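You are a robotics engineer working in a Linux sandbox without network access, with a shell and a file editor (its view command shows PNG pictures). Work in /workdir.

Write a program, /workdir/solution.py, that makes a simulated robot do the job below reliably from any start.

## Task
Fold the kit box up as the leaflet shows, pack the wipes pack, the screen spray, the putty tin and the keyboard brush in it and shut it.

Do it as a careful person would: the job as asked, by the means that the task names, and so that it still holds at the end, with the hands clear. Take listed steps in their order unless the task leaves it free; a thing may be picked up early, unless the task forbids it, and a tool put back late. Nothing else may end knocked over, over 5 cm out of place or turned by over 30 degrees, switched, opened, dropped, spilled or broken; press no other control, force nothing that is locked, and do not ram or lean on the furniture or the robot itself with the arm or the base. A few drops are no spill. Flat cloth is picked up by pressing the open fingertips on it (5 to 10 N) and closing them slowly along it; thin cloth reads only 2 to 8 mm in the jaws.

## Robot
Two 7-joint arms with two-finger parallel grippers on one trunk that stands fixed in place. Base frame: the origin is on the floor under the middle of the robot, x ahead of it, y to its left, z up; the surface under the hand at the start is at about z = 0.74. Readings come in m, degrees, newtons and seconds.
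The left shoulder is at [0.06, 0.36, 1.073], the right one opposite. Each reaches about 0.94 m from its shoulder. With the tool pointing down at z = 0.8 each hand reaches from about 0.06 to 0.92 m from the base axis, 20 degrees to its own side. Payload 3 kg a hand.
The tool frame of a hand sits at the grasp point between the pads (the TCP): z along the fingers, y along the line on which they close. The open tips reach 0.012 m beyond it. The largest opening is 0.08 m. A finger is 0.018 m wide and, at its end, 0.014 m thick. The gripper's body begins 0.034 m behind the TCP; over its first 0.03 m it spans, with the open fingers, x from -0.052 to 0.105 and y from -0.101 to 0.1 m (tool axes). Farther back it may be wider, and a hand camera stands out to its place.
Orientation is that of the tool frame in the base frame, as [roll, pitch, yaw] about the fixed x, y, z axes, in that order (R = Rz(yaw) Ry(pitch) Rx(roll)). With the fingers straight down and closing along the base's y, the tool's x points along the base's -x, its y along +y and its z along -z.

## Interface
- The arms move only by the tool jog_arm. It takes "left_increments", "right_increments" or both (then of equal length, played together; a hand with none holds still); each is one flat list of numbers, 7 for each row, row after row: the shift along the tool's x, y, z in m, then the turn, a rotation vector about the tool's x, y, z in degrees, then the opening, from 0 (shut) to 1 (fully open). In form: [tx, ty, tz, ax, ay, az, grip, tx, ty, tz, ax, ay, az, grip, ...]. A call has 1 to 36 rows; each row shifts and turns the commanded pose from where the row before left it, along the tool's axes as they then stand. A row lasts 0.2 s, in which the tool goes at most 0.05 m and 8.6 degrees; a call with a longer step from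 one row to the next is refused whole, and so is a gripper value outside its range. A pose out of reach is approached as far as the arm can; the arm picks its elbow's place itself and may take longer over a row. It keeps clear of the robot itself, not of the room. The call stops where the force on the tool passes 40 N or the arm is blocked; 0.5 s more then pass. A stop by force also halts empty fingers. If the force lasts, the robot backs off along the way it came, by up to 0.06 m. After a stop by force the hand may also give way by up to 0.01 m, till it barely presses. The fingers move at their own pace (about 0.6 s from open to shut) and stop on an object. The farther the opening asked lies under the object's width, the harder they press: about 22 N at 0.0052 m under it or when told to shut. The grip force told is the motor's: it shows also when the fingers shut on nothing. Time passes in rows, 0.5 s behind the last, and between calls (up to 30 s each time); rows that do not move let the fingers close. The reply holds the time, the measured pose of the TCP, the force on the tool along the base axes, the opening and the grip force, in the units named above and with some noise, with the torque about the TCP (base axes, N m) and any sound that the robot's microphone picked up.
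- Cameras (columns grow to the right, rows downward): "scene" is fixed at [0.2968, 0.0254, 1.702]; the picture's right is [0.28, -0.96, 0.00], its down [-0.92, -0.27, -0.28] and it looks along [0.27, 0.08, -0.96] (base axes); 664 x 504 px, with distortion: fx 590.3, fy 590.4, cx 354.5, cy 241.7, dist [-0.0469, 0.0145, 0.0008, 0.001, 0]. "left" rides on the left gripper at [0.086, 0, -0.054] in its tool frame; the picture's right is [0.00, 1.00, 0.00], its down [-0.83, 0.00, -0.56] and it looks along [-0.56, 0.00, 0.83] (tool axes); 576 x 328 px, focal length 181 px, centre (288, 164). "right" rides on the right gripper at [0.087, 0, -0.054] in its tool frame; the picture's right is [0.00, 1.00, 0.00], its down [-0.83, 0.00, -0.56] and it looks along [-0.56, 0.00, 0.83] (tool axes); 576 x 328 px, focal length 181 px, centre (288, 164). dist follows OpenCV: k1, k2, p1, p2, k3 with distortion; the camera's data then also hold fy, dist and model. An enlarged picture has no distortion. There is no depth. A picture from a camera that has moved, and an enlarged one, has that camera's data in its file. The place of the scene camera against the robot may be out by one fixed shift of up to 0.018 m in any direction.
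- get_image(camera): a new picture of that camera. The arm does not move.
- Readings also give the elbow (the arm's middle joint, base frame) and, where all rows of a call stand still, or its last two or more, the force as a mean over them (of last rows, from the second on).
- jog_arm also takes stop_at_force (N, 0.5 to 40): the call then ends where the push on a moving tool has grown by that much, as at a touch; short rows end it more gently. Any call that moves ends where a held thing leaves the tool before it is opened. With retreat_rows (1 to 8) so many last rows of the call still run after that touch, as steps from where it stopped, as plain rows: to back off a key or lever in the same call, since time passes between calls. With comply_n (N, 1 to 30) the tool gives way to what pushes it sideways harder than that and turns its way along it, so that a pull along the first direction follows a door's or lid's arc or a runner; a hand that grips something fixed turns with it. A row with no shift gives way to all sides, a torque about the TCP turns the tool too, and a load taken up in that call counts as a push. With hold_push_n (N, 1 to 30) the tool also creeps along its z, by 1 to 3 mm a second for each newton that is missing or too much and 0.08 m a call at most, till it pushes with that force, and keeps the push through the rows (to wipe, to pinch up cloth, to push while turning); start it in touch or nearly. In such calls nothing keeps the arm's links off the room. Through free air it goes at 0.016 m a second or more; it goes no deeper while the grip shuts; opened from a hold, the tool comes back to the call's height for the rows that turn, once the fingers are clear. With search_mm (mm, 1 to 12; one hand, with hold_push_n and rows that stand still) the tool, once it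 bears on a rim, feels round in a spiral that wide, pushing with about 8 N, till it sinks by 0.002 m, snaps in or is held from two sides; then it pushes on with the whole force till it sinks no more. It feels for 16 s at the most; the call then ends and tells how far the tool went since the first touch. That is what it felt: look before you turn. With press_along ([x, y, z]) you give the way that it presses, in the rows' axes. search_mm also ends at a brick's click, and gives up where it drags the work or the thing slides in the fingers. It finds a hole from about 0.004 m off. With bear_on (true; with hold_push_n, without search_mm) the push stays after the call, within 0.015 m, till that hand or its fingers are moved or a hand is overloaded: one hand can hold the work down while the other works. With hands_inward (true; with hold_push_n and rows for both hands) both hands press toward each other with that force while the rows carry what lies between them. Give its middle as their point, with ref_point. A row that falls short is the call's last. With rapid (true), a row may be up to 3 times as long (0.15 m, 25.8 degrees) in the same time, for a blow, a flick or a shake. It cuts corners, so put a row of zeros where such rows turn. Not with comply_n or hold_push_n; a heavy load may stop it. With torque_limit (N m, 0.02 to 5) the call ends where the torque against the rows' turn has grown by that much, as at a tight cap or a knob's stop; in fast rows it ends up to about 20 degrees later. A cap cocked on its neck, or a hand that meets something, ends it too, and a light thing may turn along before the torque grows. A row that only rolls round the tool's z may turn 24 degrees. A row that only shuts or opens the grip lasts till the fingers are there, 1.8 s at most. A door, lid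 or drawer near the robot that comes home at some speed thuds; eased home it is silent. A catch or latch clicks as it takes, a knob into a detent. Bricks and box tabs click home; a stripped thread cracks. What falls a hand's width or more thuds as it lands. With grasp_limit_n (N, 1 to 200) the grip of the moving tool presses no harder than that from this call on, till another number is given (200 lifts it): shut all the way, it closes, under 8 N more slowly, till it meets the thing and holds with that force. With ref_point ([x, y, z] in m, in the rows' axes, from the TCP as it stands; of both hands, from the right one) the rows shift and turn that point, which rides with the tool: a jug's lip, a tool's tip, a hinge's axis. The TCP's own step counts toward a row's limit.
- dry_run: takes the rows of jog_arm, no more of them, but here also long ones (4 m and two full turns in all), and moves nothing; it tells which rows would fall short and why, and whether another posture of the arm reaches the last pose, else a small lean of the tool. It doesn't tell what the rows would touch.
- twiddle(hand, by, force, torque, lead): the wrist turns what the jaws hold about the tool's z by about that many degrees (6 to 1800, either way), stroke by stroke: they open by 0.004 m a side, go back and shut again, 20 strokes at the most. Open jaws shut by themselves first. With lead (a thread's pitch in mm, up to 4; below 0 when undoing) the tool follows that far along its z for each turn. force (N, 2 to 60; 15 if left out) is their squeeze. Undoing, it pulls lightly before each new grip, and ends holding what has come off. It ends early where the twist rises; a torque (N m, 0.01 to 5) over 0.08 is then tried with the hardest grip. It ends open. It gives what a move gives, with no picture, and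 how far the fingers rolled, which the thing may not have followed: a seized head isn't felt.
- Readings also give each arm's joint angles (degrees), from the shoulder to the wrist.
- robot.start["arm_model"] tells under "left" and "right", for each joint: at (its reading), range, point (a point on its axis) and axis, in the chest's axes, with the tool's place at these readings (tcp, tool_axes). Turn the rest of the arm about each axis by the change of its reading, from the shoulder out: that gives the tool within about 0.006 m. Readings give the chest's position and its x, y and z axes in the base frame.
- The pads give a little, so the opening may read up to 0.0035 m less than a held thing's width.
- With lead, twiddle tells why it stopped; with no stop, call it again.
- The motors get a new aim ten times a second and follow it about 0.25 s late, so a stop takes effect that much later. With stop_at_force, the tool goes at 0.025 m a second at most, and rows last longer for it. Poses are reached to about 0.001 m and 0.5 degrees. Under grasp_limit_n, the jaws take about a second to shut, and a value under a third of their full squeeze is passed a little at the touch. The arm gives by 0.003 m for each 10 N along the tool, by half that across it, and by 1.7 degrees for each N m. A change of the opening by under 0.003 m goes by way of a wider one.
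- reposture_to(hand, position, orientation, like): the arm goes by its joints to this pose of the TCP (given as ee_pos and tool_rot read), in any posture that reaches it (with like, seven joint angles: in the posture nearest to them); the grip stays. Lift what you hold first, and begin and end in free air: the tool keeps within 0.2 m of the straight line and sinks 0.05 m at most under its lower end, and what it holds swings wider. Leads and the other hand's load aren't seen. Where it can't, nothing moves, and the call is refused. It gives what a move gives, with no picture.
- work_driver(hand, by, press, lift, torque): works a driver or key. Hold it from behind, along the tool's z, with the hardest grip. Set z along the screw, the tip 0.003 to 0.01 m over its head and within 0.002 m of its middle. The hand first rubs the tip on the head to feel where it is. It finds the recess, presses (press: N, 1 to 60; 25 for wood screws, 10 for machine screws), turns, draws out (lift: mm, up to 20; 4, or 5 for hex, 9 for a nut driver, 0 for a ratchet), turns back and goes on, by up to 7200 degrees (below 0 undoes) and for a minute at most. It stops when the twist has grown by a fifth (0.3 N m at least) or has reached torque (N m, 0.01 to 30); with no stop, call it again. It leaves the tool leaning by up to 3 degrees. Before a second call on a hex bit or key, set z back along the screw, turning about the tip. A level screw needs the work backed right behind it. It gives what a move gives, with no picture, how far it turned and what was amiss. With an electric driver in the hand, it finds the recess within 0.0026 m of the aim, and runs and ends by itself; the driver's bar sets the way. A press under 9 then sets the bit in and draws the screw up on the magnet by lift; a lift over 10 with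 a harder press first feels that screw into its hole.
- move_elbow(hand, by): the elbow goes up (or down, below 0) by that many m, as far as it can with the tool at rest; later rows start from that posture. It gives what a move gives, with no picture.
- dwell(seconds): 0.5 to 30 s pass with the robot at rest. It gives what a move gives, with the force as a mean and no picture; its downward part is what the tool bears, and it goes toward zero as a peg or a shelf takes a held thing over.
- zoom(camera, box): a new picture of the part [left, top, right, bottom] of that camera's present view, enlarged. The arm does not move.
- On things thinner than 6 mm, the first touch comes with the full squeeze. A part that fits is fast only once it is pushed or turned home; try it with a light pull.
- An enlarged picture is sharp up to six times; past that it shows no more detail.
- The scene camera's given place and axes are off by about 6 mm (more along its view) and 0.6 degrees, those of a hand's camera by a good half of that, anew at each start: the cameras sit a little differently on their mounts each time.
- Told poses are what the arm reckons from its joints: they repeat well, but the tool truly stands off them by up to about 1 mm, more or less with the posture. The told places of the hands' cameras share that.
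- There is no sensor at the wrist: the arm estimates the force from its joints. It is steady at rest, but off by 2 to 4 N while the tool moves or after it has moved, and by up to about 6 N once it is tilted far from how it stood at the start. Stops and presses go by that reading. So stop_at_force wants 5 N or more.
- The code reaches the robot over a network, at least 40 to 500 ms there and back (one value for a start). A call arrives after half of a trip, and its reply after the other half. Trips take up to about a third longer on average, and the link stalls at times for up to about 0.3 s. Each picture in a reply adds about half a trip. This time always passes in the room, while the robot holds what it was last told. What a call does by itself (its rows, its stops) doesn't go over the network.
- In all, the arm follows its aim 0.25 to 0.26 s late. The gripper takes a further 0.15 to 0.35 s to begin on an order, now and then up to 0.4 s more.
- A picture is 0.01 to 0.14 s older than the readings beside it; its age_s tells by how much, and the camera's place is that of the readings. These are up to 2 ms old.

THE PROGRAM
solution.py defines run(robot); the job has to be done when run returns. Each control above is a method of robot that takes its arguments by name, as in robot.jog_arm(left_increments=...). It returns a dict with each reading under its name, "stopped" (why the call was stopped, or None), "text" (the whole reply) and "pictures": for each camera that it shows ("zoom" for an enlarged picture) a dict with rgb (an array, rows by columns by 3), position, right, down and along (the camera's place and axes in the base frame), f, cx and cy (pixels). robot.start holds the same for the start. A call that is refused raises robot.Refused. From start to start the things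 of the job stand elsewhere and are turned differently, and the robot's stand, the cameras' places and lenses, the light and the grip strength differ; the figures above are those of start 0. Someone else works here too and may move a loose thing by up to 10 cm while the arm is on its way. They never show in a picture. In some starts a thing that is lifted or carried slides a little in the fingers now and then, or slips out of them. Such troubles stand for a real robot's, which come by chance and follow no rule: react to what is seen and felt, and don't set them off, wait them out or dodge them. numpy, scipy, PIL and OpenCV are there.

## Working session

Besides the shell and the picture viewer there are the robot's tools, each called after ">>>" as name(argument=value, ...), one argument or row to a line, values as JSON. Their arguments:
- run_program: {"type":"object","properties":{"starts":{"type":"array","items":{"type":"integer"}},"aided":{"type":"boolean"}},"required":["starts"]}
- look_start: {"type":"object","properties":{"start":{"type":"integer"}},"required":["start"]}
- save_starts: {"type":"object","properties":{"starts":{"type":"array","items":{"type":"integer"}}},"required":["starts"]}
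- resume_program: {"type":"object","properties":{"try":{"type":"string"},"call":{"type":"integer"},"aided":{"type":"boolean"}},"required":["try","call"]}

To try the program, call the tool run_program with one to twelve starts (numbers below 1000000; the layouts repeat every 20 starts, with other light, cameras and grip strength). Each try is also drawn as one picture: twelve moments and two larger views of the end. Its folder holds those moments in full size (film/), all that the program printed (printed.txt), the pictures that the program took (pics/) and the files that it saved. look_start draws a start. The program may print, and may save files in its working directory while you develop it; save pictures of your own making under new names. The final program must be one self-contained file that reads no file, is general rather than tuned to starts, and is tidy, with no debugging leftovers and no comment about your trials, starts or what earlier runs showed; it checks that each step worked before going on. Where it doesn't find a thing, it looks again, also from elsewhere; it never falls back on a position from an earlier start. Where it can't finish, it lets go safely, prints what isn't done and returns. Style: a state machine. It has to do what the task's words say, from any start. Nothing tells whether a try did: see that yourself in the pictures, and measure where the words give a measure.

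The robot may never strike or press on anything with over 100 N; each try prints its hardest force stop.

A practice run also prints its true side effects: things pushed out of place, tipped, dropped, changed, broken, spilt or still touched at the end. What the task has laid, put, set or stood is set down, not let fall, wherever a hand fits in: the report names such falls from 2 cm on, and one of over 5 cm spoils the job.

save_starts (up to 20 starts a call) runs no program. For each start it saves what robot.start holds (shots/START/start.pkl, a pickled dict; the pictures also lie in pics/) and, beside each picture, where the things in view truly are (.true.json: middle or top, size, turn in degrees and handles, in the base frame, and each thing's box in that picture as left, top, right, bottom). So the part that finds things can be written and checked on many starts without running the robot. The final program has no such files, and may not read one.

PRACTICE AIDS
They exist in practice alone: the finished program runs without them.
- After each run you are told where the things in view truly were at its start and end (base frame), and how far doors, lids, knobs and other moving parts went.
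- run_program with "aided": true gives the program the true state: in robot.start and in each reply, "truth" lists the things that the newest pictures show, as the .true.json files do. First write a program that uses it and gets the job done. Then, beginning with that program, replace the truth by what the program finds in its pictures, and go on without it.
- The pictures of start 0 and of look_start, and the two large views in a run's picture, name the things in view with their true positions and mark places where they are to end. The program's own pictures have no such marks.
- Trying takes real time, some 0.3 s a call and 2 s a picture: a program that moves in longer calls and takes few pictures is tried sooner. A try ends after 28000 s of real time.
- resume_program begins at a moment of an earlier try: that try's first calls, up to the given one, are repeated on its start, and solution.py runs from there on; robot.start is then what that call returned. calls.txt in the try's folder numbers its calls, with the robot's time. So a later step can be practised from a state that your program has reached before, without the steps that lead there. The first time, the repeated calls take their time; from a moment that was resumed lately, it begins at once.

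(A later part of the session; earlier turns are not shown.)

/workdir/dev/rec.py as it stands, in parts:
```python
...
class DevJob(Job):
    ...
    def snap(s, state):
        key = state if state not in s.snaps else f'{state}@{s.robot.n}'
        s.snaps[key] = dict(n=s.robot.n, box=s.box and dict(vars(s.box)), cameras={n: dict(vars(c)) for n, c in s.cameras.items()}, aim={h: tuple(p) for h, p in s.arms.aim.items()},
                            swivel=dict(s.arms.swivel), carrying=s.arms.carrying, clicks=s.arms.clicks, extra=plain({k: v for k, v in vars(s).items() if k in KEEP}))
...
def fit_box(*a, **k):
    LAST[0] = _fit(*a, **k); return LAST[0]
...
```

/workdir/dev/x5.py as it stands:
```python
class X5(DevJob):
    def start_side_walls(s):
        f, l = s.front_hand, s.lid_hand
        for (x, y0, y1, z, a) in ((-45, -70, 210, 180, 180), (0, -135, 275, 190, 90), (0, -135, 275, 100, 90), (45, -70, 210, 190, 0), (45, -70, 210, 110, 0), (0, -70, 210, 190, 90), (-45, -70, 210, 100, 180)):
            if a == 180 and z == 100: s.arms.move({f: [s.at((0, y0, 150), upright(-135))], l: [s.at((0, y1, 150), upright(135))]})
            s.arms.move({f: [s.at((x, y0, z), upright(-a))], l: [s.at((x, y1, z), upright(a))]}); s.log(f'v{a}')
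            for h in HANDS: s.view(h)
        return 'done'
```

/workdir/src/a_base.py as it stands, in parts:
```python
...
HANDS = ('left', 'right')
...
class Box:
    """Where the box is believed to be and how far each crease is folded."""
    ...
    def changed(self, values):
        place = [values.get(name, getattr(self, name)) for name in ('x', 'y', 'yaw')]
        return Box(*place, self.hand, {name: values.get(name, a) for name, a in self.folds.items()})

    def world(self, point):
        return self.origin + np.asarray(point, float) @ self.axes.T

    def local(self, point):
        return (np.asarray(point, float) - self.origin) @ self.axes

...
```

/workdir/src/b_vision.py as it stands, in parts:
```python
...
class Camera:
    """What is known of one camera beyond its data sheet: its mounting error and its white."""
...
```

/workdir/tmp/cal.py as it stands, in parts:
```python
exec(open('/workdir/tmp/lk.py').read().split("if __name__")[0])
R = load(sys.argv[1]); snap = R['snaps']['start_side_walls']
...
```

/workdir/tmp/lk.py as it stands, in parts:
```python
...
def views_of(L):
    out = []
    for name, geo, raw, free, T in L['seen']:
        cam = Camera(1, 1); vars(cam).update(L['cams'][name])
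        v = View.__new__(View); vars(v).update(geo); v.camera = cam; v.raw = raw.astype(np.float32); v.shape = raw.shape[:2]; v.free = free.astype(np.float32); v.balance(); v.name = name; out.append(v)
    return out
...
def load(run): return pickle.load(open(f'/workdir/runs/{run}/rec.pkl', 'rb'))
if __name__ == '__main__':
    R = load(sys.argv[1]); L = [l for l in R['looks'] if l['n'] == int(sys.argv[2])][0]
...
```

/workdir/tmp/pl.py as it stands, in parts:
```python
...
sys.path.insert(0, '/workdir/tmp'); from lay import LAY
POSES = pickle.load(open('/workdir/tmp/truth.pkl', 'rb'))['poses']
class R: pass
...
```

```bash
cd /workdir; cat > tmp/cal2.py <<'EOF'
exec(open('/workdir/tmp/lk.py').read().split("if __name__")[0])
POSES = pickle.load(open('/workdir/tmp/truth.pkl', 'rb'))['poses']
NM = ['T', 'A', 'A-45', 'Tout', 'Tlow', 'O', 'Olow', 'T2', 'Alow']
for run in ('077_start16', '077_start3', '077_start30'):
    R = load(run); snap = R['snaps']['start_side_walls']; x, y, yaw = POSES[int(run.split('t')[-1]) % 20]; true = Box(x, y, yaw)
    views = views_of(dict(seen=[x for n, x, t in R['views'][1:]], cams=snap['cameras'])); cams = {h: Camera(2.5, 0.3) for h in HANDS}
    for v in views: cams[v.name].white = v.camera.white; v.camera = cams[v.name]
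    print(run, '   ', NM)
    for sub in ((0, 1), (2, 3), (2, 3, 5), (2, 3, 4, 5), (2, 4, 5), range(9)):
        for c in cams.values(): c.mount = np.zeros(6)
        vs = [views[2 * k + j] for k in sub for j in (0, 1)]; t0 = time.time()
        f = fit_box(vs, true.changed({'x': x + 3, 'y': y - 3}), {'x': 30, 'y': 30, 'yaw': 5}, (12, 6, 3, 2.5), list(cams.values())); dt = time.time() - t0
        print('+'.join(NM[k] for k in sub)[:16], f'{dt:.1f}s box', true.local(f.box.origin)[:2], f'{f.box.yaw - yaw:.1f}', *[c.mount for c in cams.values()])
        for j in (0, 1):
            print('     ', HANDS[j][0], ' '.join('{:4.1f},{:4.1f}|'.format(*true.local(fit_box([views[2 * k + j]], true, {'x': 10, 'y': 10, 'yaw': 3}, (8, 4, 2.5)).box.world((0, (200, -80)[j], 0)))[:2] - (0, (200, -80)[j])) for k in range(9)))
EOF
python3 tmp/cal2.py; grep -h "^v\|==" runs/077_start30/log.txt | cut -c1-120 | tail -3
```

```text
077_start16     ['T', 'A', 'A-45', 'Tout', 'Tlow', 'O', 'Olow', 'T2', 'Alow']
T+A 1.7s box [ 2.2 -0.2] 0.1 [ 4.6 -1.7 -0.  -0.2  0.2 -0.1] [-2.5  2.5  0.1  0.4 -0.3 -0.1]
      l  2.0,-0.3|  2.0,-0.3|  1.8,-0.2|  3.0, 0.6|  3.5, 1.0|  2.3, 0.5|  2.1,-0.1|  2.3,-0.4|  1.6,-0.5|
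      r  2.3, 3.5|  2.2, 0.1|  2.7,-0.1|  2.6, 4.2|  2.2, 5.1| -1.5, 4.5| -1.7, 4.0|  2.6, 3.7|  3.6, 0.2|
A-45+Tout 1.5s box [ 2.7 -0.2] 0.0 [ 5.  -1.4  0.4 -0.3  0.1  0.1] [-2.8  2.5 -0.3  0.4 -0.3 -0. ]
      l  1.9,-1.2|  2.7,-0.4|  2.6,-0.5|  2.7,-0.4|  3.2, 0.3|  1.5, 0.8|  1.3, 0.0|  2.2,-1.4|  2.3,-0.7|
      r  2.3, 3.6|  2.5, 0.0|  2.8,-0.0|  2.7, 4.3|  2.4, 5.2| -1.7, 4.2| -2.2, 3.2|  2.6, 3.8|  3.6,-0.1|
A-45+Tout+O 1.0s box [0.9 1.5] -0.3 [ 3.7 -1.9 -0.3 -0.3  0.1  0.5] [-2.1 -1.9 -0.7 -0.  -0.1  0.3]
      l  1.4,-0.4|  1.8,-0.5|  1.8,-0.7|  1.8, 0.3|  1.9, 1.0|  2.2, 1.2|  2.1, 1.0|  1.8,-0.8|  1.4,-1.3|
      r -0.1, 1.9| -0.2, 3.2|  0.3, 2.7|  0.5, 2.0|  0.5, 2.1|  0.7, 2.3|  0.5, 2.0|  0.2, 1.9|  0.4, 2.6|
A-45+Tout+Tlow+O 1.3s box [0.9 1.5] -0.3 [ 3.9 -2.2 -0.6 -0.4  0.1  0.4] [-2.  -2.  -0.8 -0.  -0.1  0.3]
      l  1.4,-0.4|  1.7,-0.5|  1.8,-0.7|  1.9, 0.3|  1.9, 1.2|  2.2, 1.2|  2.1, 0.9|  1.8,-0.7|  1.3,-1.3|
      r -0.1, 1.8| -0.3, 3.2|  0.3, 2.7|  0.5, 2.0|  0.5, 2.0|  0.7, 2.4|  0.6, 2.0|  0.1, 1.9|  0.3, 2.6|
A-45+Tlow+O 1.2s box [0.9 1.6] -0.3 [ 3.8 -2.5 -0.5 -0.4  0.1  0.4] [-1.8 -2.3 -0.4 -0.1 -0.1  0.4]
      l  1.4,-0.5|  1.8,-0.5|  1.9,-0.7|  1.9,-0.0|  1.9, 1.1|  2.0, 1.1|  2.1, 0.9|  1.8,-0.9|  1.3,-1.4|
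      r -0.1, 2.0| -0.4, 3.2|  0.4, 2.6|  0.7, 2.1|  0.5, 2.0|  0.6, 2.4|  0.5, 2.1|  0.1, 2.1|  0.3, 2.7|
T+A+A-45+Tout+Tl 4.0s box [0.9 1. ] -0.3 [ 4.5 -1.1 -0.8 -0.2  0.1  0.4] [-1.8 -1.3 -1.3  0.1 -0.2  0.3]
      l  1.8,-0.2|  1.8, 0.0|  1.9,-0.2|  2.4, 0.6|  2.5, 0.9|  2.3, 0.7|  1.9, 0.6|  2.3,-0.5|  1.6,-0.6|
      r  0.2, 1.6| -0.2, 2.6|  0.1, 2.1|  0.9, 1.8|  0.7, 2.1|  0.9, 2.9|  0.6, 2.3|  0.5, 1.5|  0.4, 2.0|
077_start3     ['T', 'A', 'A-45', 'Tout', 'Tlow', 'O', 'Olow', 'T2', 'Alow']
T+A 0.8s box [ 1.1 -0.9] 0.4 [ 0.3 -2.2 -0.2  0.1 -0.  -0.2] [ 0.5 -0.3 -1.1 -0.   0.2 -0.6]
      l -0.3,-0.8| -0.2,-0.7|  0.1,-0.5|  0.2,-1.1| -0.1,-0.0|  0.4, 0.1|  0.5,-0.3| -0.3,-0.5| -0.1,-0.4|
      r  1.5,-1.0|  1.9,-1.0|  2.5,-0.7|  0.9,-1.0|  0.5,-0.7|  1.8,-1.8|  1.4,-2.6|  1.4,-0.9|  2.3,-0.5|
A-45+Tout 1.4s box [ 1.3 -1.3] 0.4 [ 0.6 -1.9 -0.5  0.2 -0.1 -0.2] [-0.6 -0.8 -1.5 -0.1  0.3 -0.5]
      l -0.3,-0.7| -0.3,-1.0| -0.0,-1.1| -0.0,-0.9| -0.2, 0.1|  0.4, 0.4|  0.5,-0.1| -0.3,-0.3| -0.2,-0.4|
      r  2.3,-1.5|  1.5,-1.8|  2.0,-1.4|  1.7,-1.4|  1.4,-1.2|  2.3,-1.1|  1.9,-1.8|  2.2,-1.3|  1.8,-1.4|
A-45+Tout+O 1.3s box [ 1.6 -1. ] 0.3 [ 0.3 -1.1 -1.1  0.3 -0.  -0.1] [-1.3 -0.9 -1.2 -0.1  0.3 -0.5]
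      l  0.1,-0.8| -0.4,-0.7|  0.1,-0.7|  0.5,-1.1|  0.3,-0.2|  0.5,-0.6|  0.4,-0.5|  0.2,-0.2|  0.0,-0.2|
      r  2.4,-1.2|  1.8,-1.8|  2.2,-1.4|  1.8,-1.2|  1.7,-1.0|  2.0,-1.1|  1.6,-1.6|  2.3,-1.0|  1.9,-1.5|
A-45+Tout+Tlow+O 1.6s box [ 1.6 -0.9] 0.3 [ 0.4 -1.1 -1.   0.3 -0.  -0.2] [-1.5 -0.7 -1.2 -0.1  0.4 -0.4]
      l  0.2,-0.8| -0.3,-0.6|  0.2,-0.6|  0.5,-1.1|  0.2,-0.0|  0.5,-0.6|  0.3,-0.6|  0.2,-0.2|  0.1,-0.2|
      r  2.6,-1.2|  1.8,-2.0|  2.3,-1.5|  2.0,-1.2|  1.9,-1.0|  2.0,-1.0|  1.5,-1.4|  2.4,-1.0|  2.0,-1.7|
A-45+Tlow+O 1.3s box [ 1.6 -0.9] 0.3 [ 0.4 -1.1 -1.   0.3 -0.  -0.2] [-1.5 -0.7 -1.2 -0.1  0.4 -0.4]
      l  0.2,-0.8| -0.3,-0.6|  0.2,-0.6|  0.5,-1.0|  0.2,-0.0|  0.5,-0.6|  0.3,-0.6|  0.2,-0.2|  0.1,-0.1|
      r  2.6,-1.2|  1.8,-2.0|  2.2,-1.5|  2.0,-1.2|  1.8,-1.0|  2.0,-1.0|  1.5,-1.4|  2.4,-1.0|  2.0,-1.6|
T+A+A-45+Tout+Tl 4.1s box [ 1.4 -1. ] 0.3 [ 0.1 -1.3 -0.5  0.2  0.  -0.2] [-0.8 -1.  -1.1 -0.1  0.3 -0.5]
      l  0.0,-1.0| -0.1,-0.4|  0.4,-0.2|  0.4,-1.3|  0.0,-0.2|  0.2,-0.3|  0.1,-0.5|  0.0,-0.5|  0.4,-0.2|
      r  2.1,-1.2|  1.7,-1.5|  2.2,-1.2|  1.5,-1.2|  1.3,-1.0|  2.0,-1.4|  1.6,-1.8|  2.0,-1.0|  1.9,-1.1|
077_start30     ['T', 'A', 'A-45', 'Tout', 'Tlow', 'O', 'Olow', 'T2', 'Alow']
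T+A 1.0s box [-0.3  1.1] 0.3 [ 1.6  1.7 -0.6 -0.4  0.3 -0.8] [ 0.6  3.3 -3.9  0.2  0.1 -0.4]
      l -1.2, 0.6| -1.6, 1.0| -1.4, 1.6| -1.1, 0.5|  0.5, 1.6| -0.9, 0.5| -0.2, 0.8| -0.7, 0.8| -0.5, 1.8|
      r  0.2, 1.3|  0.1, 1.4|  0.7, 1.8| -0.3, 1.5| -0.4, 1.9|  0.3, 0.8|  0.3, 0.1|  0.3, 1.1|  0.9, 1.5|
A-45+Tout 1.1s box [-0.2  1.2] 0.4 [ 1.2  1.9 -1.1 -0.3  0.3 -0.8] [-0.1  2.9 -4.1  0.1  0.1 -0.5]
      l -1.5, 1.1| -1.9, 0.6| -1.7, 1.2| -1.4, 1.0|  0.1, 1.8| -0.5, 1.0|  0.1, 1.3| -1.1, 1.4| -0.9, 1.4|
      r  0.8, 1.0| -0.2, 0.9|  0.4, 1.3|  0.3, 1.2|  0.1, 1.5|  0.6, 1.3|  0.7, 0.7|  0.9, 0.9|  0.5, 1.0|
A-45+Tout+O 2.1s box [0.  1.4] 0.3 [ 0.4  3.5 -1.7 -0.1  0.4 -0.6] [-1.3  2.3 -3.4  0.   0.3 -0.4]
      l -1.1, 0.9| -1.3, 1.1| -1.1, 1.4| -1.1, 0.8|  0.5, 1.0| -1.0, 1.0| -0.6, 0.6| -0.7, 1.0| -0.1, 1.2|
      r  0.9, 1.4| -0.2, 1.1|  0.6, 1.5|  0.3, 1.5|  0.4, 1.5|  0.4, 1.5|  0.5, 1.4|  1.0, 1.3|  0.4, 1.1|
A-45+Tout+Tlow+O 1.5s box [-0.   1.4] 0.3 [-0.1  3.6 -1.5 -0.1  0.5 -0.6] [-1.4  2.3 -3.4  0.   0.3 -0.4]
      l -1.5, 1.1| -1.6, 0.8| -1.2, 1.4| -1.5, 1.0| -0.1, 1.3| -0.9, 1.2| -0.6, 1.1| -1.1, 1.4|  0.6, 1.0|
      r  0.9, 1.4| -0.2, 1.1|  0.6, 1.5|  0.4, 1.4|  0.4, 1.5|  0.4, 1.6|  0.5, 1.4|  1.0, 1.2|  0.4, 1.1|
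A-45+Tlow+O 1.0s box [0.  1.4] 0.3 [-0.6  3.8 -1.6 -0.1  0.5 -0.5] [-1.2  2.1 -3.3 -0.   0.3 -0.3]
      l -1.9, 1.0| -1.6, 0.5| -1.1, 1.1| -1.9, 1.0| -0.5, 1.2| -1.0, 1.4| -0.7, 1.4| -1.4, 1.3|  0.9, 0.6|
      r  0.8, 1.5| -0.2, 1.2|  0.6, 1.5|  0.3, 1.5|  0.4, 1.5|  0.4, 1.5|  0.6, 1.4|  0.9, 1.3|  0.4, 1.1|
T+A+A-45+Tout+Tl 5.2s box [0.  1.3] 0.3 [ 0.2  3.1 -1.3 -0.2  0.5 -0.6] [-1.   2.4 -3.4  0.   0.3 -0.3]
      l -1.3, 0.9| -1.6, 1.0| -1.2, 1.7| -1.3, 0.8|  0.1, 1.3| -1.0, 0.9| -0.6, 1.0| -0.8, 1.1|  0.5, 1.2|
      r  0.7, 1.4| -0.1, 1.3|  0.6, 1.7|  0.2, 1.5|  0.2, 1.6|  0.4, 1.4|  0.5, 1.1|  0.8, 1.3|  0.5, 1.2|
v90 #24 t=35 F[-1 -70 202][0 -3 -0]w80 D[-0 210 202][-1 -0 -3]w80  box[ 0.5 -1.4  1. ] tilt0
v180 #28 t=40 F[-46 -70 112][-0 -2 2]w80 D[-45 210 112][0 1 -1]w80  box[ 0.5 -1.4  1. ] tilt0
== start_side_walls #8-30 t=40 gap 67('bar', 'bar') fmax 4 sw[8, 28]
```

```bash
cd /workdir && cat mk.sh && wc -l src/* && cat src/a_base.py src/b_vision.py
```

```text
#!/bin/bash
# mk.sh 'practice arguments' [extra file]
cd /workdir; cat src/*.py dev/rec.py $2 > solution.py; printf "\n\ndef run(robot):\n    practice(robot, $1)\n" >> solution.py; python3 -m py_compile solution.py && date
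  167 src/a_base.py
  227 src/b_vision.py
  202 src/c_arms.py
  212 src/d_things.py
  756 src/e_job.py
 1564 total
"""Folds the kit box, packs the wipes, spray, putty and brush into it and shuts it.

Lengths are in mm and angles in degrees. In the box frame the origin lies on the table under the
middle of the base, y runs toward the lid, x away from the robot and z up.
"""
import math
import re
from collections import namedtuple

import cv2
import numpy as np
from scipy.optimize import least_squares
from scipy.spatial.transform import Rotation

HANDS = ('left', 'right')
TABLE = 740.0
X, Y, Z = np.eye(3)


class Trouble(Exception):
    """A step did not turn out as it should."""


# ---------------------------------------------------------------------------------- geometry

def vec(*values):
    return np.array(values, float)


def unit(v):
    return np.asarray(v, float) / np.linalg.norm(v)


def cs(angle):
    return math.cos(math.radians(angle)), math.sin(math.radians(angle))


def wrap(angle, period=360.0):
    return (angle + period / 2) % period - period / 2


def rot(axis, angle):
    x, y, z = unit(axis)
    c, s = cs(angle)
    cross = np.array([[0, -z, y], [z, 0, -x], [-y, x, 0]])
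    return np.eye(3) + s * cross + (1 - c) * cross @ cross


def from_rotvec(v):
    return Rotation.from_rotvec(v, degrees=True).as_matrix()


def to_rotvec(R):
    return Rotation.from_matrix(R).as_rotvec(degrees=True)


def upright(heading):
    """Tool axes with the fingers straight down and the camera toward the heading."""
    return rot(Z, heading) @ np.diag([1.0, -1.0, -1.0])


# ------------------------------------------------------------------------------- the blank

CARD = 3.0
SIDE_X, SIDE_LEN, EAR_Y = 78.8, 49.5, 80.7
FRONT_Y, FRONT_LEN, ROLL_LEN = -84.0, 49.2, 102.0
BACK_Y, BACK_LEN, LID_LEN = 84.0, 49.0, 158.0
WING_X, WING_LEN = 74.5, 40.0
FLAP_Y, FLAP_LEN = 291.0, 40.0
SIDES = {1: 'far', -1: 'near'}

Panel = namedtuple('Panel', 'parent crease outward outline')


def blank_panels():
    """The panels of the flat blank, parents first."""
    def panel(parent, crease, outward, outline):
        return Panel(parent, vec(*crease, CARD / 2), vec(*outward, 0), np.array(outline, float))

    def both_halves(half):
        return half + [(-x, y) for x, y in reversed(half)]

    panels = {
        'base': panel(None, (0, 0), (0, 1), both_halves([(SIDE_X, FRONT_Y), (SIDE_X, BACK_Y)])),
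        'front': panel('base', (0, FRONT_Y), (0, -1), both_halves([(80, FRONT_Y), (80, -133.2)])),
        'rim': panel('front', (0, -133.2), (0, -1), both_halves([(77, -133.2), (77, -139.9)])),
        'inner': panel('rim', (0, -139.9), (0, -1), both_halves([(76.5, -139.9), (73, -187)])),
        'back': panel('base', (0, BACK_Y), (0, 1), both_halves([(78, BACK_Y), (78, 133)])),
        'lid': panel('back', (0, 133), (0, 1), both_halves([(WING_X, 133), (WING_X, FLAP_Y)])),
        'flap': panel('lid', (0, FLAP_Y), (0, 1), both_halves([(69.5, FLAP_Y), (58, 331)])),
    }
    for s, side in SIDES.items():
        def half(points):
            return [(s * x, y) for x, y in points]

        wall = f'{side} wall'
        panels[wall] = panel('base', (s * SIDE_X, 0), (s, 0), half(
            [(SIDE_X, -EAR_Y), (128.3, -EAR_Y), (128.3, EAR_Y), (SIDE_X, EAR_Y)]))
        panels[f'{side} front ear'] = panel(wall, (0, -EAR_Y), (0, -1), half(
            [(81.5, -EAR_Y), (126.4, -EAR_Y), (126.4, -120), (116.5, -140), (81.5, -140)]))
        panels[f'{side} back ear'] = panel(wall, (0, EAR_Y), (0, 1), half(
            [(81.5, EAR_Y), (126.2, EAR_Y), (126.2, 116.5), (116, 136.5), (81.5, 136.5)]))
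        panels[f'{side} wing'] = panel('lid', (s * WING_X, 0), (s, 0), half(
            [(WING_X, 139.3), (90.5, 147.5), (100, 158), (108, 171), (114.7, 186), (114.7, 269.5), (WING_X, 284.5)]))
        panels[f'{side} tab'] = panel('inner', (0, -187), (0, -1), half(
            [(26, -187), (60, -187), (58, -190), (28, -190)]))
    return panels


PANELS = blank_panels()


class Box:
    """Where the box is believed to be and how far each crease is folded."""

    def __init__(self, x, y, yaw, hand=1, folds=None):
        self.x, self.y, self.yaw, self.hand = x, y, yaw, hand
        self.folds = dict(folds or dict.fromkeys(PANELS, 0.0))
        self.origin = vec(x, y, TABLE)
        self.axes = rot(Z, yaw) @ np.diag([1.0, hand, 1.0])

    def value(self, name):
        return self.folds[name] if name in PANELS else getattr(self, name)

    def changed(self, values):
        place = [values.get(name, getattr(self, name)) for name in ('x', 'y', 'yaw')]
        return Box(*place, self.hand, {name: values.get(name, a) for name, a in self.folds.items()})

    def world(self, point):
        return self.origin + np.asarray(point, float) @ self.axes.T

    def local(self, point):
        return (np.asarray(point, float) - self.origin) @ self.axes

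    def placements(self):
        """For each panel the turn and shift that take it from the flat blank into the room."""
        placed = {'base': (self.axes, self.origin)}
        for name, panel in PANELS.items():
            if panel.parent:
                R, p = placed[panel.parent]
                fold = rot((panel.outward[1], -panel.outward[0], 0), self.folds[name])
                placed[name] = (R @ fold, p + R @ (panel.crease - fold @ panel.crease))
        return placed

    def solids(self, names=PANELS):
        """The corners of each panel in the room."""
        placed = self.placements()
        return [SLABS[name] @ placed[name][0].T + placed[name][1] for name in names]


def prism(outline, height):
    return np.array([(x, y, z) for z in (0, height) for x, y in outline], float)


def rim_samples(outline, spacing=5.0):
    """Points along an outline, each with the direction of its edge."""
    points, directions = [], []
    for a, b in zip(outline, np.roll(outline, -1, axis=0)):
        count = int(np.linalg.norm(b - a) / spacing)
        for i in range(count):
            points.append(vec(*(a + (b - a) * (i + 0.5) / count), 0))
            directions.append(vec(*unit(b - a), 0))
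    return np.array(points), np.array(directions)


SLABS = {name: prism(panel.outline, CARD) for name, panel in PANELS.items()}
RIMS = {name: rim_samples(panel.outline) for name, panel in PANELS.items()}


# ------------------------------------------------------------------------------------ vision

def sample(image, uv):
    uv = uv.astype(np.float32)
    return cv2.remap(image, uv[..., 0], uv[..., 1], cv2.INTER_LINEAR)


class Camera:
    """What is known of one camera beyond its data sheet: its mounting error and its white."""

    def __init__(self, shift_sigma, turn_sigma):
        self.sigma = vec(shift_sigma, shift_sigma, 2 * shift_sigma, *[turn_sigma] * 3)
        self.mount = np.zeros(6)
        self.white = None


class View:
    """A picture with its camera's place."""

    def __init__(self, picture, camera, robot_parts=()):
        self.camera = camera
        self.told = (np.array(picture['position']) * 1000,
                     np.column_stack([picture[axis] for axis in ('right', 'down', 'along')]))
        self.focal = vec(picture['f'], picture.get('fy') or picture['f'])
        self.centre = vec(picture['cx'], picture['cy']) - 0.5
        self.dist = picture.get('dist')
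        self.raw = cv2.GaussianBlur(picture['rgb'].astype(np.float32), (0, 0), 0.7)
        self.shape = self.raw.shape[:2]
        self.free = self.mask_robot(robot_parts)
        if camera.white is None:
            camera.white = self.guess_white()
        self.balance()

    def guess_white(self):
        """The colour of the table: that of the bright pixels which are least tinged."""
        pixels = self.raw[::3, ::3].reshape(-1, 3) + 1
        pixels = pixels[pixels.min(1) > np.percentile(pixels.min(1), 85)]
        tinge = pixels[:, 0] / pixels[:, 2]
        white = np.median(pixels[tinge <= np.percentile(tinge, 60)], axis=0)
        return white / white[1]

    def balance(self):
        """Derives the measures of how much each pixel looks like card."""
        self.rgb = self.raw / self.camera.white.astype(np.float32)
        r, g, b = np.moveaxis(self.rgb + 4, 2, 0)
        self.brown = r - g
        red, yellow = np.log(r / g), np.log(g / b)
        card = np.minimum((red - 0.085) / 0.03, (yellow - 0.11) / 0.05)
        card = np.minimum(card, np.minimum((0.42 - red) / 0.05, (0.8 - yellow) / 0.1))
        self.card = np.clip(card, -1, 1) * self.free * np.clip((g - 15) / 15, 0, 1)

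    def place(self, mount=None):
        mount = self.camera.mount if mount is None else mount
        p, R = self.told
        return p + R @ mount[:3], R @ from_rotvec(mount[3:])

    def project(self, points, place=None):
        p, R = place or self.place()
        local = (points - p) @ R
        xy = local[..., :2] / np.maximum(local[..., 2:], 10)
        if self.dist is not None:
            k1, k2, p1, p2, k3 = self.dist
            xy = np.clip(xy, -1.5, 1.5)
            x, y = xy[..., 0], xy[..., 1]
            r2 = x * x + y * y
            radial = 1 + r2 * (k1 + r2 * (k2 + r2 * k3))
            xy = np.stack([x * radial + 2 * p1 * x * y + p2 * (r2 + 2 * x * x),
                           y * radial + p1 * (r2 + 2 * y * y) + 2 * p2 * x * y], -1)
        return xy * self.focal + self.centre

    def ground(self, uv, height):
        """The point at this height over the table that a pixel shows, and the pixels per mm there."""
        p, R = self.place()
        ray = R @ vec(*(uv - self.centre) / self.focal, 1)
        depth = (TABLE + height - p[2]) / min(ray[2], -0.05)
        return p + depth * ray, self.focal[0] / max(depth, 10)

    def silhouette(self, solids):
        """Mask of the pixels that these convex solids cover."""
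        mask, place = np.zeros(self.shape, np.uint8), self.place()
        for corners in solids:
            if ((corners - place[0]) @ place[1][:, 2]).max() > 15:
                uv = np.clip(self.project(corners, place), -4000, 4000)
                cv2.fillConvexPoly(mask, cv2.convexHull((uv * 8).astype(np.int32)), 1, shift=3)
        return mask

    def mask_robot(self, parts):
        """1 where the robot does not hide the room."""
        p, R = self.place()
        cube = np.array([(x, y, z) for x in (-1, 1) for y in (-1, 1) for z in (-0.4, 0.4)]) @ R.T
        solids = []
        for a, b, radius in parts:
            centres = np.linspace(a, b, 6)
            centres = centres[(centres - p) @ R[:, 2] > radius + 10]
            if len(centres):
                solids.append((centres[[0, -1], None] + cube * radius).reshape(-1, 3))
        return 1 - self.silhouette(solids).astype(np.float32)

    def overlap(self, box):
        """How well the box's outline covers the card in the picture."""
        return float((self.card * self.silhouette(box.solids())).sum())

    def edge_matches(self, box, reach):
        """Pairs points on the box's outline with the card's edge, within reach mm of them."""
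        place, placed, outline = self.place(), box.placements(), self.silhouette(box.solids())
        steps, matches = np.linspace(-1, 1, 25), {}
        for name, (points, directions) in RIMS.items():
            R, p = placed[name]
            room = points @ R.T + p
            bottom, top = self.project(room, place), self.project(room + CARD * R[:, 2], place)
            normal = (self.project(room + directions @ R.T, place) - bottom)[:, ::-1] * (1, -1)
            normal /= np.linalg.norm(normal, axis=1, keepdims=True) + 1e-9
            middle = self.project(SLABS[name].mean(0) @ R.T + p, place)
            normal *= np.sign((((bottom + top) / 2 - middle) * normal).sum(1))[:, None]
            upper = ((top - bottom) * normal).sum(1) > 0
            uv = np.where(upper[:, None], top, bottom)
            depth = (room - place[0]) @ place[1][:, 2]
            scale = self.focal[0] / np.maximum(depth, 30)
            span = np.maximum(reach * scale, 3.0)
            line = uv[:, None] + normal[:, None] * (span[:, None] * steps)[..., None]
            covered = sample(outline, line)
            usable = ((depth > 30) & (covered[:, -4:].max(1) == 0) & (covered[:, :4].min(1) == 1)
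                      & (sample(self.free, line).min(1) > 0.99))
            brown, card = sample(self.brown, line), sample(self.card, line)
            drop = brown[:, :-4] - brown[:, 4:]
            peak = drop.argmax(1)
            weight = np.maximum(drop - 0.5 * drop.max(1, keepdims=True), 0)
            weight *= abs(np.arange(drop.shape[1]) - peak[:, None]) <= 6
            offset = (weight * steps[2:-2]).sum(1) / (weight.sum(1) + 1e-9) * span
            found = usable & (card[:, :3].mean(1) > 0.3) & (card[:, -3:].mean(1) < 0.1)
            if usable.any():
                matches[name] = Match((points + np.outer(upper, CARD * Z))[found], normal[found],
                                      ((uv * normal).sum(1) + offset)[found], scale[found], usable.sum())
        return matches

    def from_above(self, image, xs, ys, height=0.0):
        """An image of this view laid flat on a level plane; rows run along x, columns along y."""
        grid = np.stack([*np.meshgrid(xs, ys, indexing='ij'), np.full((len(xs), len(ys)), TABLE + height)], -1)
        p, R = self.place()
        ahead = (grid - p) @ R[:, 2] > 20
        return sample(image, np.where(ahead[..., None], self.project(grid), -10))


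Match = namedtuple('Match', 'points normals targets scales sought')
Fit = namedtuple('Fit', 'box share count')


def fit_box(views, box, spreads, reaches=(8, 4, 2.5), cameras=()):
    """Fits the values named in spreads (each with its prior spread), and these cameras' mounts."""
    names = list(spreads)
    prior = vec(*[box.value(n) for n in names], *[0] * (6 * len(cameras)))
    sigma = np.concatenate([list(spreads.values())] + [camera.sigma for camera in cameras])
    state = np.concatenate([prior[:len(names)]] + [camera.mount for camera in cameras])

    def misses(values):
        placed = box.changed(dict(zip(names, values))).placements()
        mounts = dict(zip(cameras, values[len(names):].reshape(-1, 6)))
        result = []
        for view, matches in zip(views, found):
            room = np.concatenate([m.points @ placed[n][0].T + placed[n][1] for n, m in matches.items()])
            normals, targets, scales = (np.concatenate([m[i] for m in matches.values()]) for i in (1, 2, 3))
            uv = view.project(room, view.place(mounts.get(view.camera)))
            result.append(((uv * normals).sum(1) - targets) / np.minimum(scales, 1.5))
        return np.concatenate(result)

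    for reach in reaches:
        found = [view.edge_matches(box, reach) for view in views]
        views, found = [v for v, m in zip(views, found) if m], [m for m in found if m]
        if not views or len(misses(state)) < 20:
            return Fit(box, 0.0, 0)

        def residuals(values):
            miss = misses(values)
            return np.r_[miss / (1 + (miss / (reach / 4)) ** 2) ** 0.35, (values - prior) / sigma]

        state = least_squares(residuals, state, x_scale=sigma, max_nfev=12).x
        box = box.changed(dict(zip(names, state)))
        for camera, mount in zip(cameras, state[len(names):].reshape(-1, 6)):
            camera.mount = mount
    count = int((abs(misses(state)) < 1.5).sum())
    return Fit(box, count / sum(m.sought for matches in found for m in matches.values()), count)


def scan_fold(views, box, name, angles):
    """The angle of one crease that best explains the views; among equals, the expected one."""
    angles = np.array(angles, float)
    scores = np.array([sum(view.overlap(box.changed({name: a})) for view in views) for a in angles])
    return float(angles[np.argmax(scores - 0.5 * abs(angles - box.folds[name]))])


def search_box(view, folds, hand=None, cell=4.0):
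    """Finds the box anywhere on the table by matching its footprint with the card in view."""
    xs, ys = np.arange(50, 1150, cell), np.arange(-700, 700, cell)
    card = view.from_above(view.card, xs, ys)
    size, best = int(380 / cell), (-np.inf,)
    for yaw in range(-90, 90, 4):
        for sign in (hand,) if hand else (1, -1):
            inside = np.zeros((2 * size + 1,) * 2, np.uint8)
            for corners in Box(0, 0, yaw, sign, folds).solids():
                cv2.fillConvexPoly(inside, cv2.convexHull(np.int32(np.round(corners[:, 1::-1] / cell) + size)), 1)
            border = cv2.dilate(inside, np.ones((11, 11), np.uint8)) - inside
            score = cv2.filter2D(card, -1, inside - np.float32(2.5) * border, borderType=cv2.BORDER_CONSTANT)
            i, j = np.unravel_index(score.argmax(), score.shape)
            best = max(best, (score[i, j], xs[i], ys[j], yaw, sign))
    return Box(*best[1:], folds)


def climb(views, box):
    """Shifts and turns the box step by step to where its outline covers the most card."""
    def score(candidate):
        return sum(view.overlap(candidate) for view in views)

    best = score(box)
    for size in (24, 12, 6, 3):
        for _ in range(8):
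            c, s = cs(box.yaw)
            swing = math.radians(size / 4) * 80 * box.hand
            steps = [(size * c, size * s, 0), (-size * s, size * c, 0), (swing * c, swing * s, size / 4)]
            trials = [box.changed({'x': box.x + k * x, 'y': box.y + k * y, 'yaw': box.yaw + k * yaw})
                      for x, y, yaw in steps for k in (1, -1)]
            scores = [score(trial) for trial in trials]
            if max(scores) <= best:
                break
            best, box = max(scores), trials[int(np.argmax(scores))]
    return box
```

```bash
cd /workdir && cat src/c_arms.py
```

```text
# -------------------------------------------------------------------------------------- arms

Pose = namedtuple('Pose', 'p R opening', defaults=(None, None, None))
TIP = vec(0, 0, 12)
FINGER_WIDTH, FINGER_THICKNESS, FULL_OPENING = 17.2, 14.3, 80.0
ELBOW_OUT, ELBOW_IN = 50.0, -42.0
ROWS = 36


class Chain:
    """The kinematics of one arm."""

    def __init__(self, hand, start):
        model = start['arm_model'][hand]
        self.side = 1 if hand == 'left' else -1
        self.chest = (np.array(start['chest axes']).T, np.array(start['chest position']) * 1000)
        self.joints = list(zip(np.array(model['axis']), np.array(model['point']) * 1000, model['at']))
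        self.tool = (np.array(model['tcp']) * 1000, np.array(model['tool_axes']).T)
        self.limits = np.array(model['range']).T
        self.shoulder = self.forward(model['at'])[1][0]

    def forward(self, angles):
        """The tool's pose, and a point on and the direction of each joint's axis."""
        R, p = self.chest
        points, axes = [], []
        for (axis, point, reading), angle in zip(self.joints, angles):
            points.append(R @ point + p)
            axes.append(R @ axis)
            turn = rot(axis, angle - reading)
            R, p = R @ turn, p + R @ (point - turn @ point)
        return Pose(R @ self.tool[0] + p, R @ self.tool[1]), points, axes

    def elbow_circle(self, points):
        """How far the elbow is swung outward from its highest place, and the rise of its circle."""
        line = unit(points[4] - points[0])
        up = unit(Z - line * line[2])
        high, out = (points[3] - points[0]) @ up, (points[3] - points[0]) @ np.cross(up, line) * self.side
        return math.degrees(math.atan2(out, high)), math.hypot(out, high) * up[2]

    def solve(self, pose, swivel=ELBOW_OUT):
        """Joint angles for a pose with the elbow swung out this far, and by how much they miss it."""
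        def misses(angles):
            tool, points, _ = self.forward(angles)
            return np.r_[tool.p - pose.p, 2 * to_rotvec(pose.R.T @ tool.R),
                         0.2 * (self.elbow_circle(points)[0] - swivel)]

        heading = wrap(math.degrees(math.atan2(-pose.R[1, 0], -pose.R[0, 0])) * self.side + 90) - 90
        low, high = self.limits[0] + 4, self.limits[1] - 4
        if swivel > 0:
            low[1] = 8
        else:
            high[1] = -8
        guess = np.clip([-40, swivel, 75, 130, -swivel, 50, 5 + swivel + heading], low + 1, high - 1)
        result = least_squares(misses, guess, bounds=(low, high), max_nfev=40)
        return result.x, float(np.linalg.norm(result.fun[:6]))

    def cramped(self, pose):
        """Whether, with the elbow out, the forearm would meet the arm's own foot at this pose."""
        _, points, axes = self.forward(self.solve(pose)[0])
        return np.linalg.norm((points[4] - 90 * axes[5] - points[0])[:2]) < 205

    def parts(self, angles, tool, opening):
        """Capsules (two ends and a radius) that enclose the arm and its hand."""
        _, points, axes = self.forward(angles)
        shoulder, elbow, wrist = points[0], points[3], points[4]
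        back, across = axes[4] * np.sign(axes[4] @ (elbow - wrist)), -axes[5]
        hand = [((0, 0, -240), (0, 0, -120), 46), ((0, 75, -64), (0, -75, -64), 31),
                ((88, 0, -56), (50, 0, -80), 19), ((-41, 0, -50), (-41, 0, -80), 16)]
        hand += [((0, s * (opening / 2 + 7), 2), (0, s * (opening / 2 + 18), -32), 13) for s in (1, -1)]
        return [(shoulder, elbow, 75), (wrist + 360 * back, wrist + 240 * back, 60),
                (wrist + 200 * back + 75 * across, wrist + 90 * across, 35),
                (wrist - 20 * across, wrist + 80 * across, 50), (wrist, tool.p - 207 * tool.R[:, 2], 48)
                ] + [(tool.p + tool.R @ a, tool.p + tool.R @ b, radius) for a, b, radius in hand]


class Arms:
    """Moves the arms through way points given in the base frame."""

    def __init__(self, robot):
        self.robot = robot
        self.reading = robot.start
        self.chains = {hand: Chain(hand, robot.start) for hand in HANDS}
        self.aim = {hand: self.pose(hand) for hand in HANDS}
        self.swivel = dict.fromkeys(HANDS, ELBOW_OUT)
        self.clicks = 0
        self.carrying = False

    def call(self, control, **arguments):
        try:
            reply = getattr(self.robot, control)(**arguments)
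        except self.robot.Refused as refusal:
            raise Trouble(f'{control} was refused: {refusal}') from refusal
        if 'left_ee_pos' in reply:
            self.reading = reply
        self.clicks += sum(line.count('click') for line in reply['text'].splitlines() if 'heard' in line)
        return reply

    def pose(self, hand):
        R = Rotation.from_euler('xyz', self.reading[f'{hand}_tool_rot'], degrees=True).as_matrix()
        return Pose(np.array(self.reading[f'{hand}_ee_pos']) * 1000, R, min(self.opening(hand), FULL_OPENING))

    def opening(self, hand):
        return self.reading[f'{hand}_width'] * 1000

    def force(self, hand):
        return np.array(self.reading[f'{hand}_ft_force'])

    def angles(self, hand):
        return self.reading[f'{hand}_joint angles']

    def parts(self):
        return [part for hand in HANDS
                for part in self.chains[hand].parts(self.angles(hand), self.pose(hand), self.opening(hand))]

    def take_aim(self, hand):
        """Takes the measured pose as the one that further steps start from."""
        self.aim[hand] = self.pose(hand)._replace(opening=self.aim[hand].opening)

    def shifted(self, hand, shift, opening=None):
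        return Pose(self.aim[hand].p + shift, None, opening)

    def plan_rows(self, paths, step, turn):
        """Cuts the paths into the same number of short steps for each hand."""
        rows = {hand: [self.aim[hand]] for hand in paths}
        for i in range(max(map(len, paths.values()))):
            legs = {}
            for hand, path in paths.items():
                now = rows[hand][-1]
                goal = Pose(*(old if new is None else new for old, new in zip(now, path[min(i, len(path) - 1)])))
                legs[hand] = (now, goal.p - now.p, to_rotvec(now.R.T @ goal.R), goal.opening)
            count = max(math.ceil(max(np.linalg.norm(shift) / step, np.linalg.norm(spin) / turn, 1) - 1e-6)
                        for _, shift, spin, _ in legs.values())
            for hand, (now, shift, spin, opening) in legs.items():
                rows[hand] += [Pose(now.p + shift * k / count, now.R @ from_rotvec(spin * k / count), opening)
                               for k in range(1, count + 1)]
        return rows

    def move(self, paths, step=40.0, turn=8.0, rest=0, **options):
        """Plays the hands' paths together; a row goes at most step mm and turn degrees."""
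        rows = {hand: poses + poses[-1:] * rest for hand, poses in self.plan_rows(paths, step, turn).items()}
        while len(next(iter(rows.values()))) > 1:
            increments = {
                f'{hand}_increments': [
                    float(value) for a, b in zip(poses, poses[1:ROWS + 1])
                    for value in (*(a.R.T @ (b.p - a.p) / 1000), *to_rotvec(a.R.T @ b.R), b.opening / FULL_OPENING)]
                for hand, poses in rows.items()}
            reply = self.call('jog_arm', **increments, **options)
            self.aim.update({hand: poses[:ROWS + 1][-1] for hand, poses in rows.items()})
            if not reply['stopped'] and 'out of reach' not in reply['text']:
                rows = {hand: poses[ROWS:] for hand, poses in rows.items()}
                continue
            for hand in paths:
                self.take_aim(hand)
            if 'left the tool' not in (reply['stopped'] or '') or self.carrying:
                raise Trouble(f"a move ended early: {reply['stopped'] or 'out of reach'}")
            row = int(re.search(r'stopped in row (\d+)', reply['text']).group(1))
            rows = self.plan_rows({hand: poses[row:] for hand, poses in rows.items()}, step, turn)

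    def lower(self, hand, pose, force=7):
        """Goes down to a pose, or until the hand meets something; tells how far over the pose it ended."""
        try:
            self.move({hand: [pose]}, step=4, stop_at_force=force)
        except Trouble:
            self.take_aim(hand)
        return self.aim[hand].p[2] - pose.p[2]

    def grip(self, hand, opening):
        self.move({hand: [Pose(opening=opening)]}, rest=1)

    def swing(self, hand, pose):
        """Goes by the joints to a pose in free air, arriving with the elbow in its place."""
        angles, _ = self.chains[hand].solve(pose, self.swivel[hand])
        reply = self.call('reposture_to', hand=hand, position=(pose.p / 1000).tolist(), like=angles.tolist(),
                          orientation=Rotation.from_matrix(pose.R).as_euler('xyz', degrees=True).tolist())
        self.take_aim(hand)
        if reply['stopped']:
            raise Trouble(f"a swing ended early: {reply['stopped']}")

    def spread(self, *hands):
        """Swings the elbows out again, which keeps the two wrists apart."""
        for hand in hands or HANDS:
            chain, wanted = self.chains[hand], self.swivel[hand]
            swivel, rise = chain.elbow_circle(chain.forward(self.angles(hand))[1])
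            if 0.08 < swivel / wanted < 0.8:
                self.call('move_elbow', hand=hand, by=rise * (cs(wanted)[0] - cs(swivel)[0]) / 1000)
            elif swivel / wanted <= 0.08 and self.aim[hand].p[2] > TABLE + 135:
                self.swing(hand, self.aim[hand])

    def press(self, hand, force, travel=8.0, direction=-Z, give=0.3):
        """Goes on in a direction until the hand bears with this force; tells whether it met something."""
        idle, first = self.force(hand), self.aim[hand].p
        for _ in range(12):
            borne = (idle - self.force(hand)) @ direction
            if abs(borne - force) < max(1.5, 0.12 * force):
                return True
            if borne < 2 and (self.aim[hand].p - first) @ direction > travel:
                return False
            advance = min(6.0, give * (force - borne) + (1.0 if borne < 2 else 0))
            self.move({hand: [self.shifted(hand, advance * direction)]}, step=2, rest=1)
        return (idle - self.force(hand)) @ direction > force / 2
```

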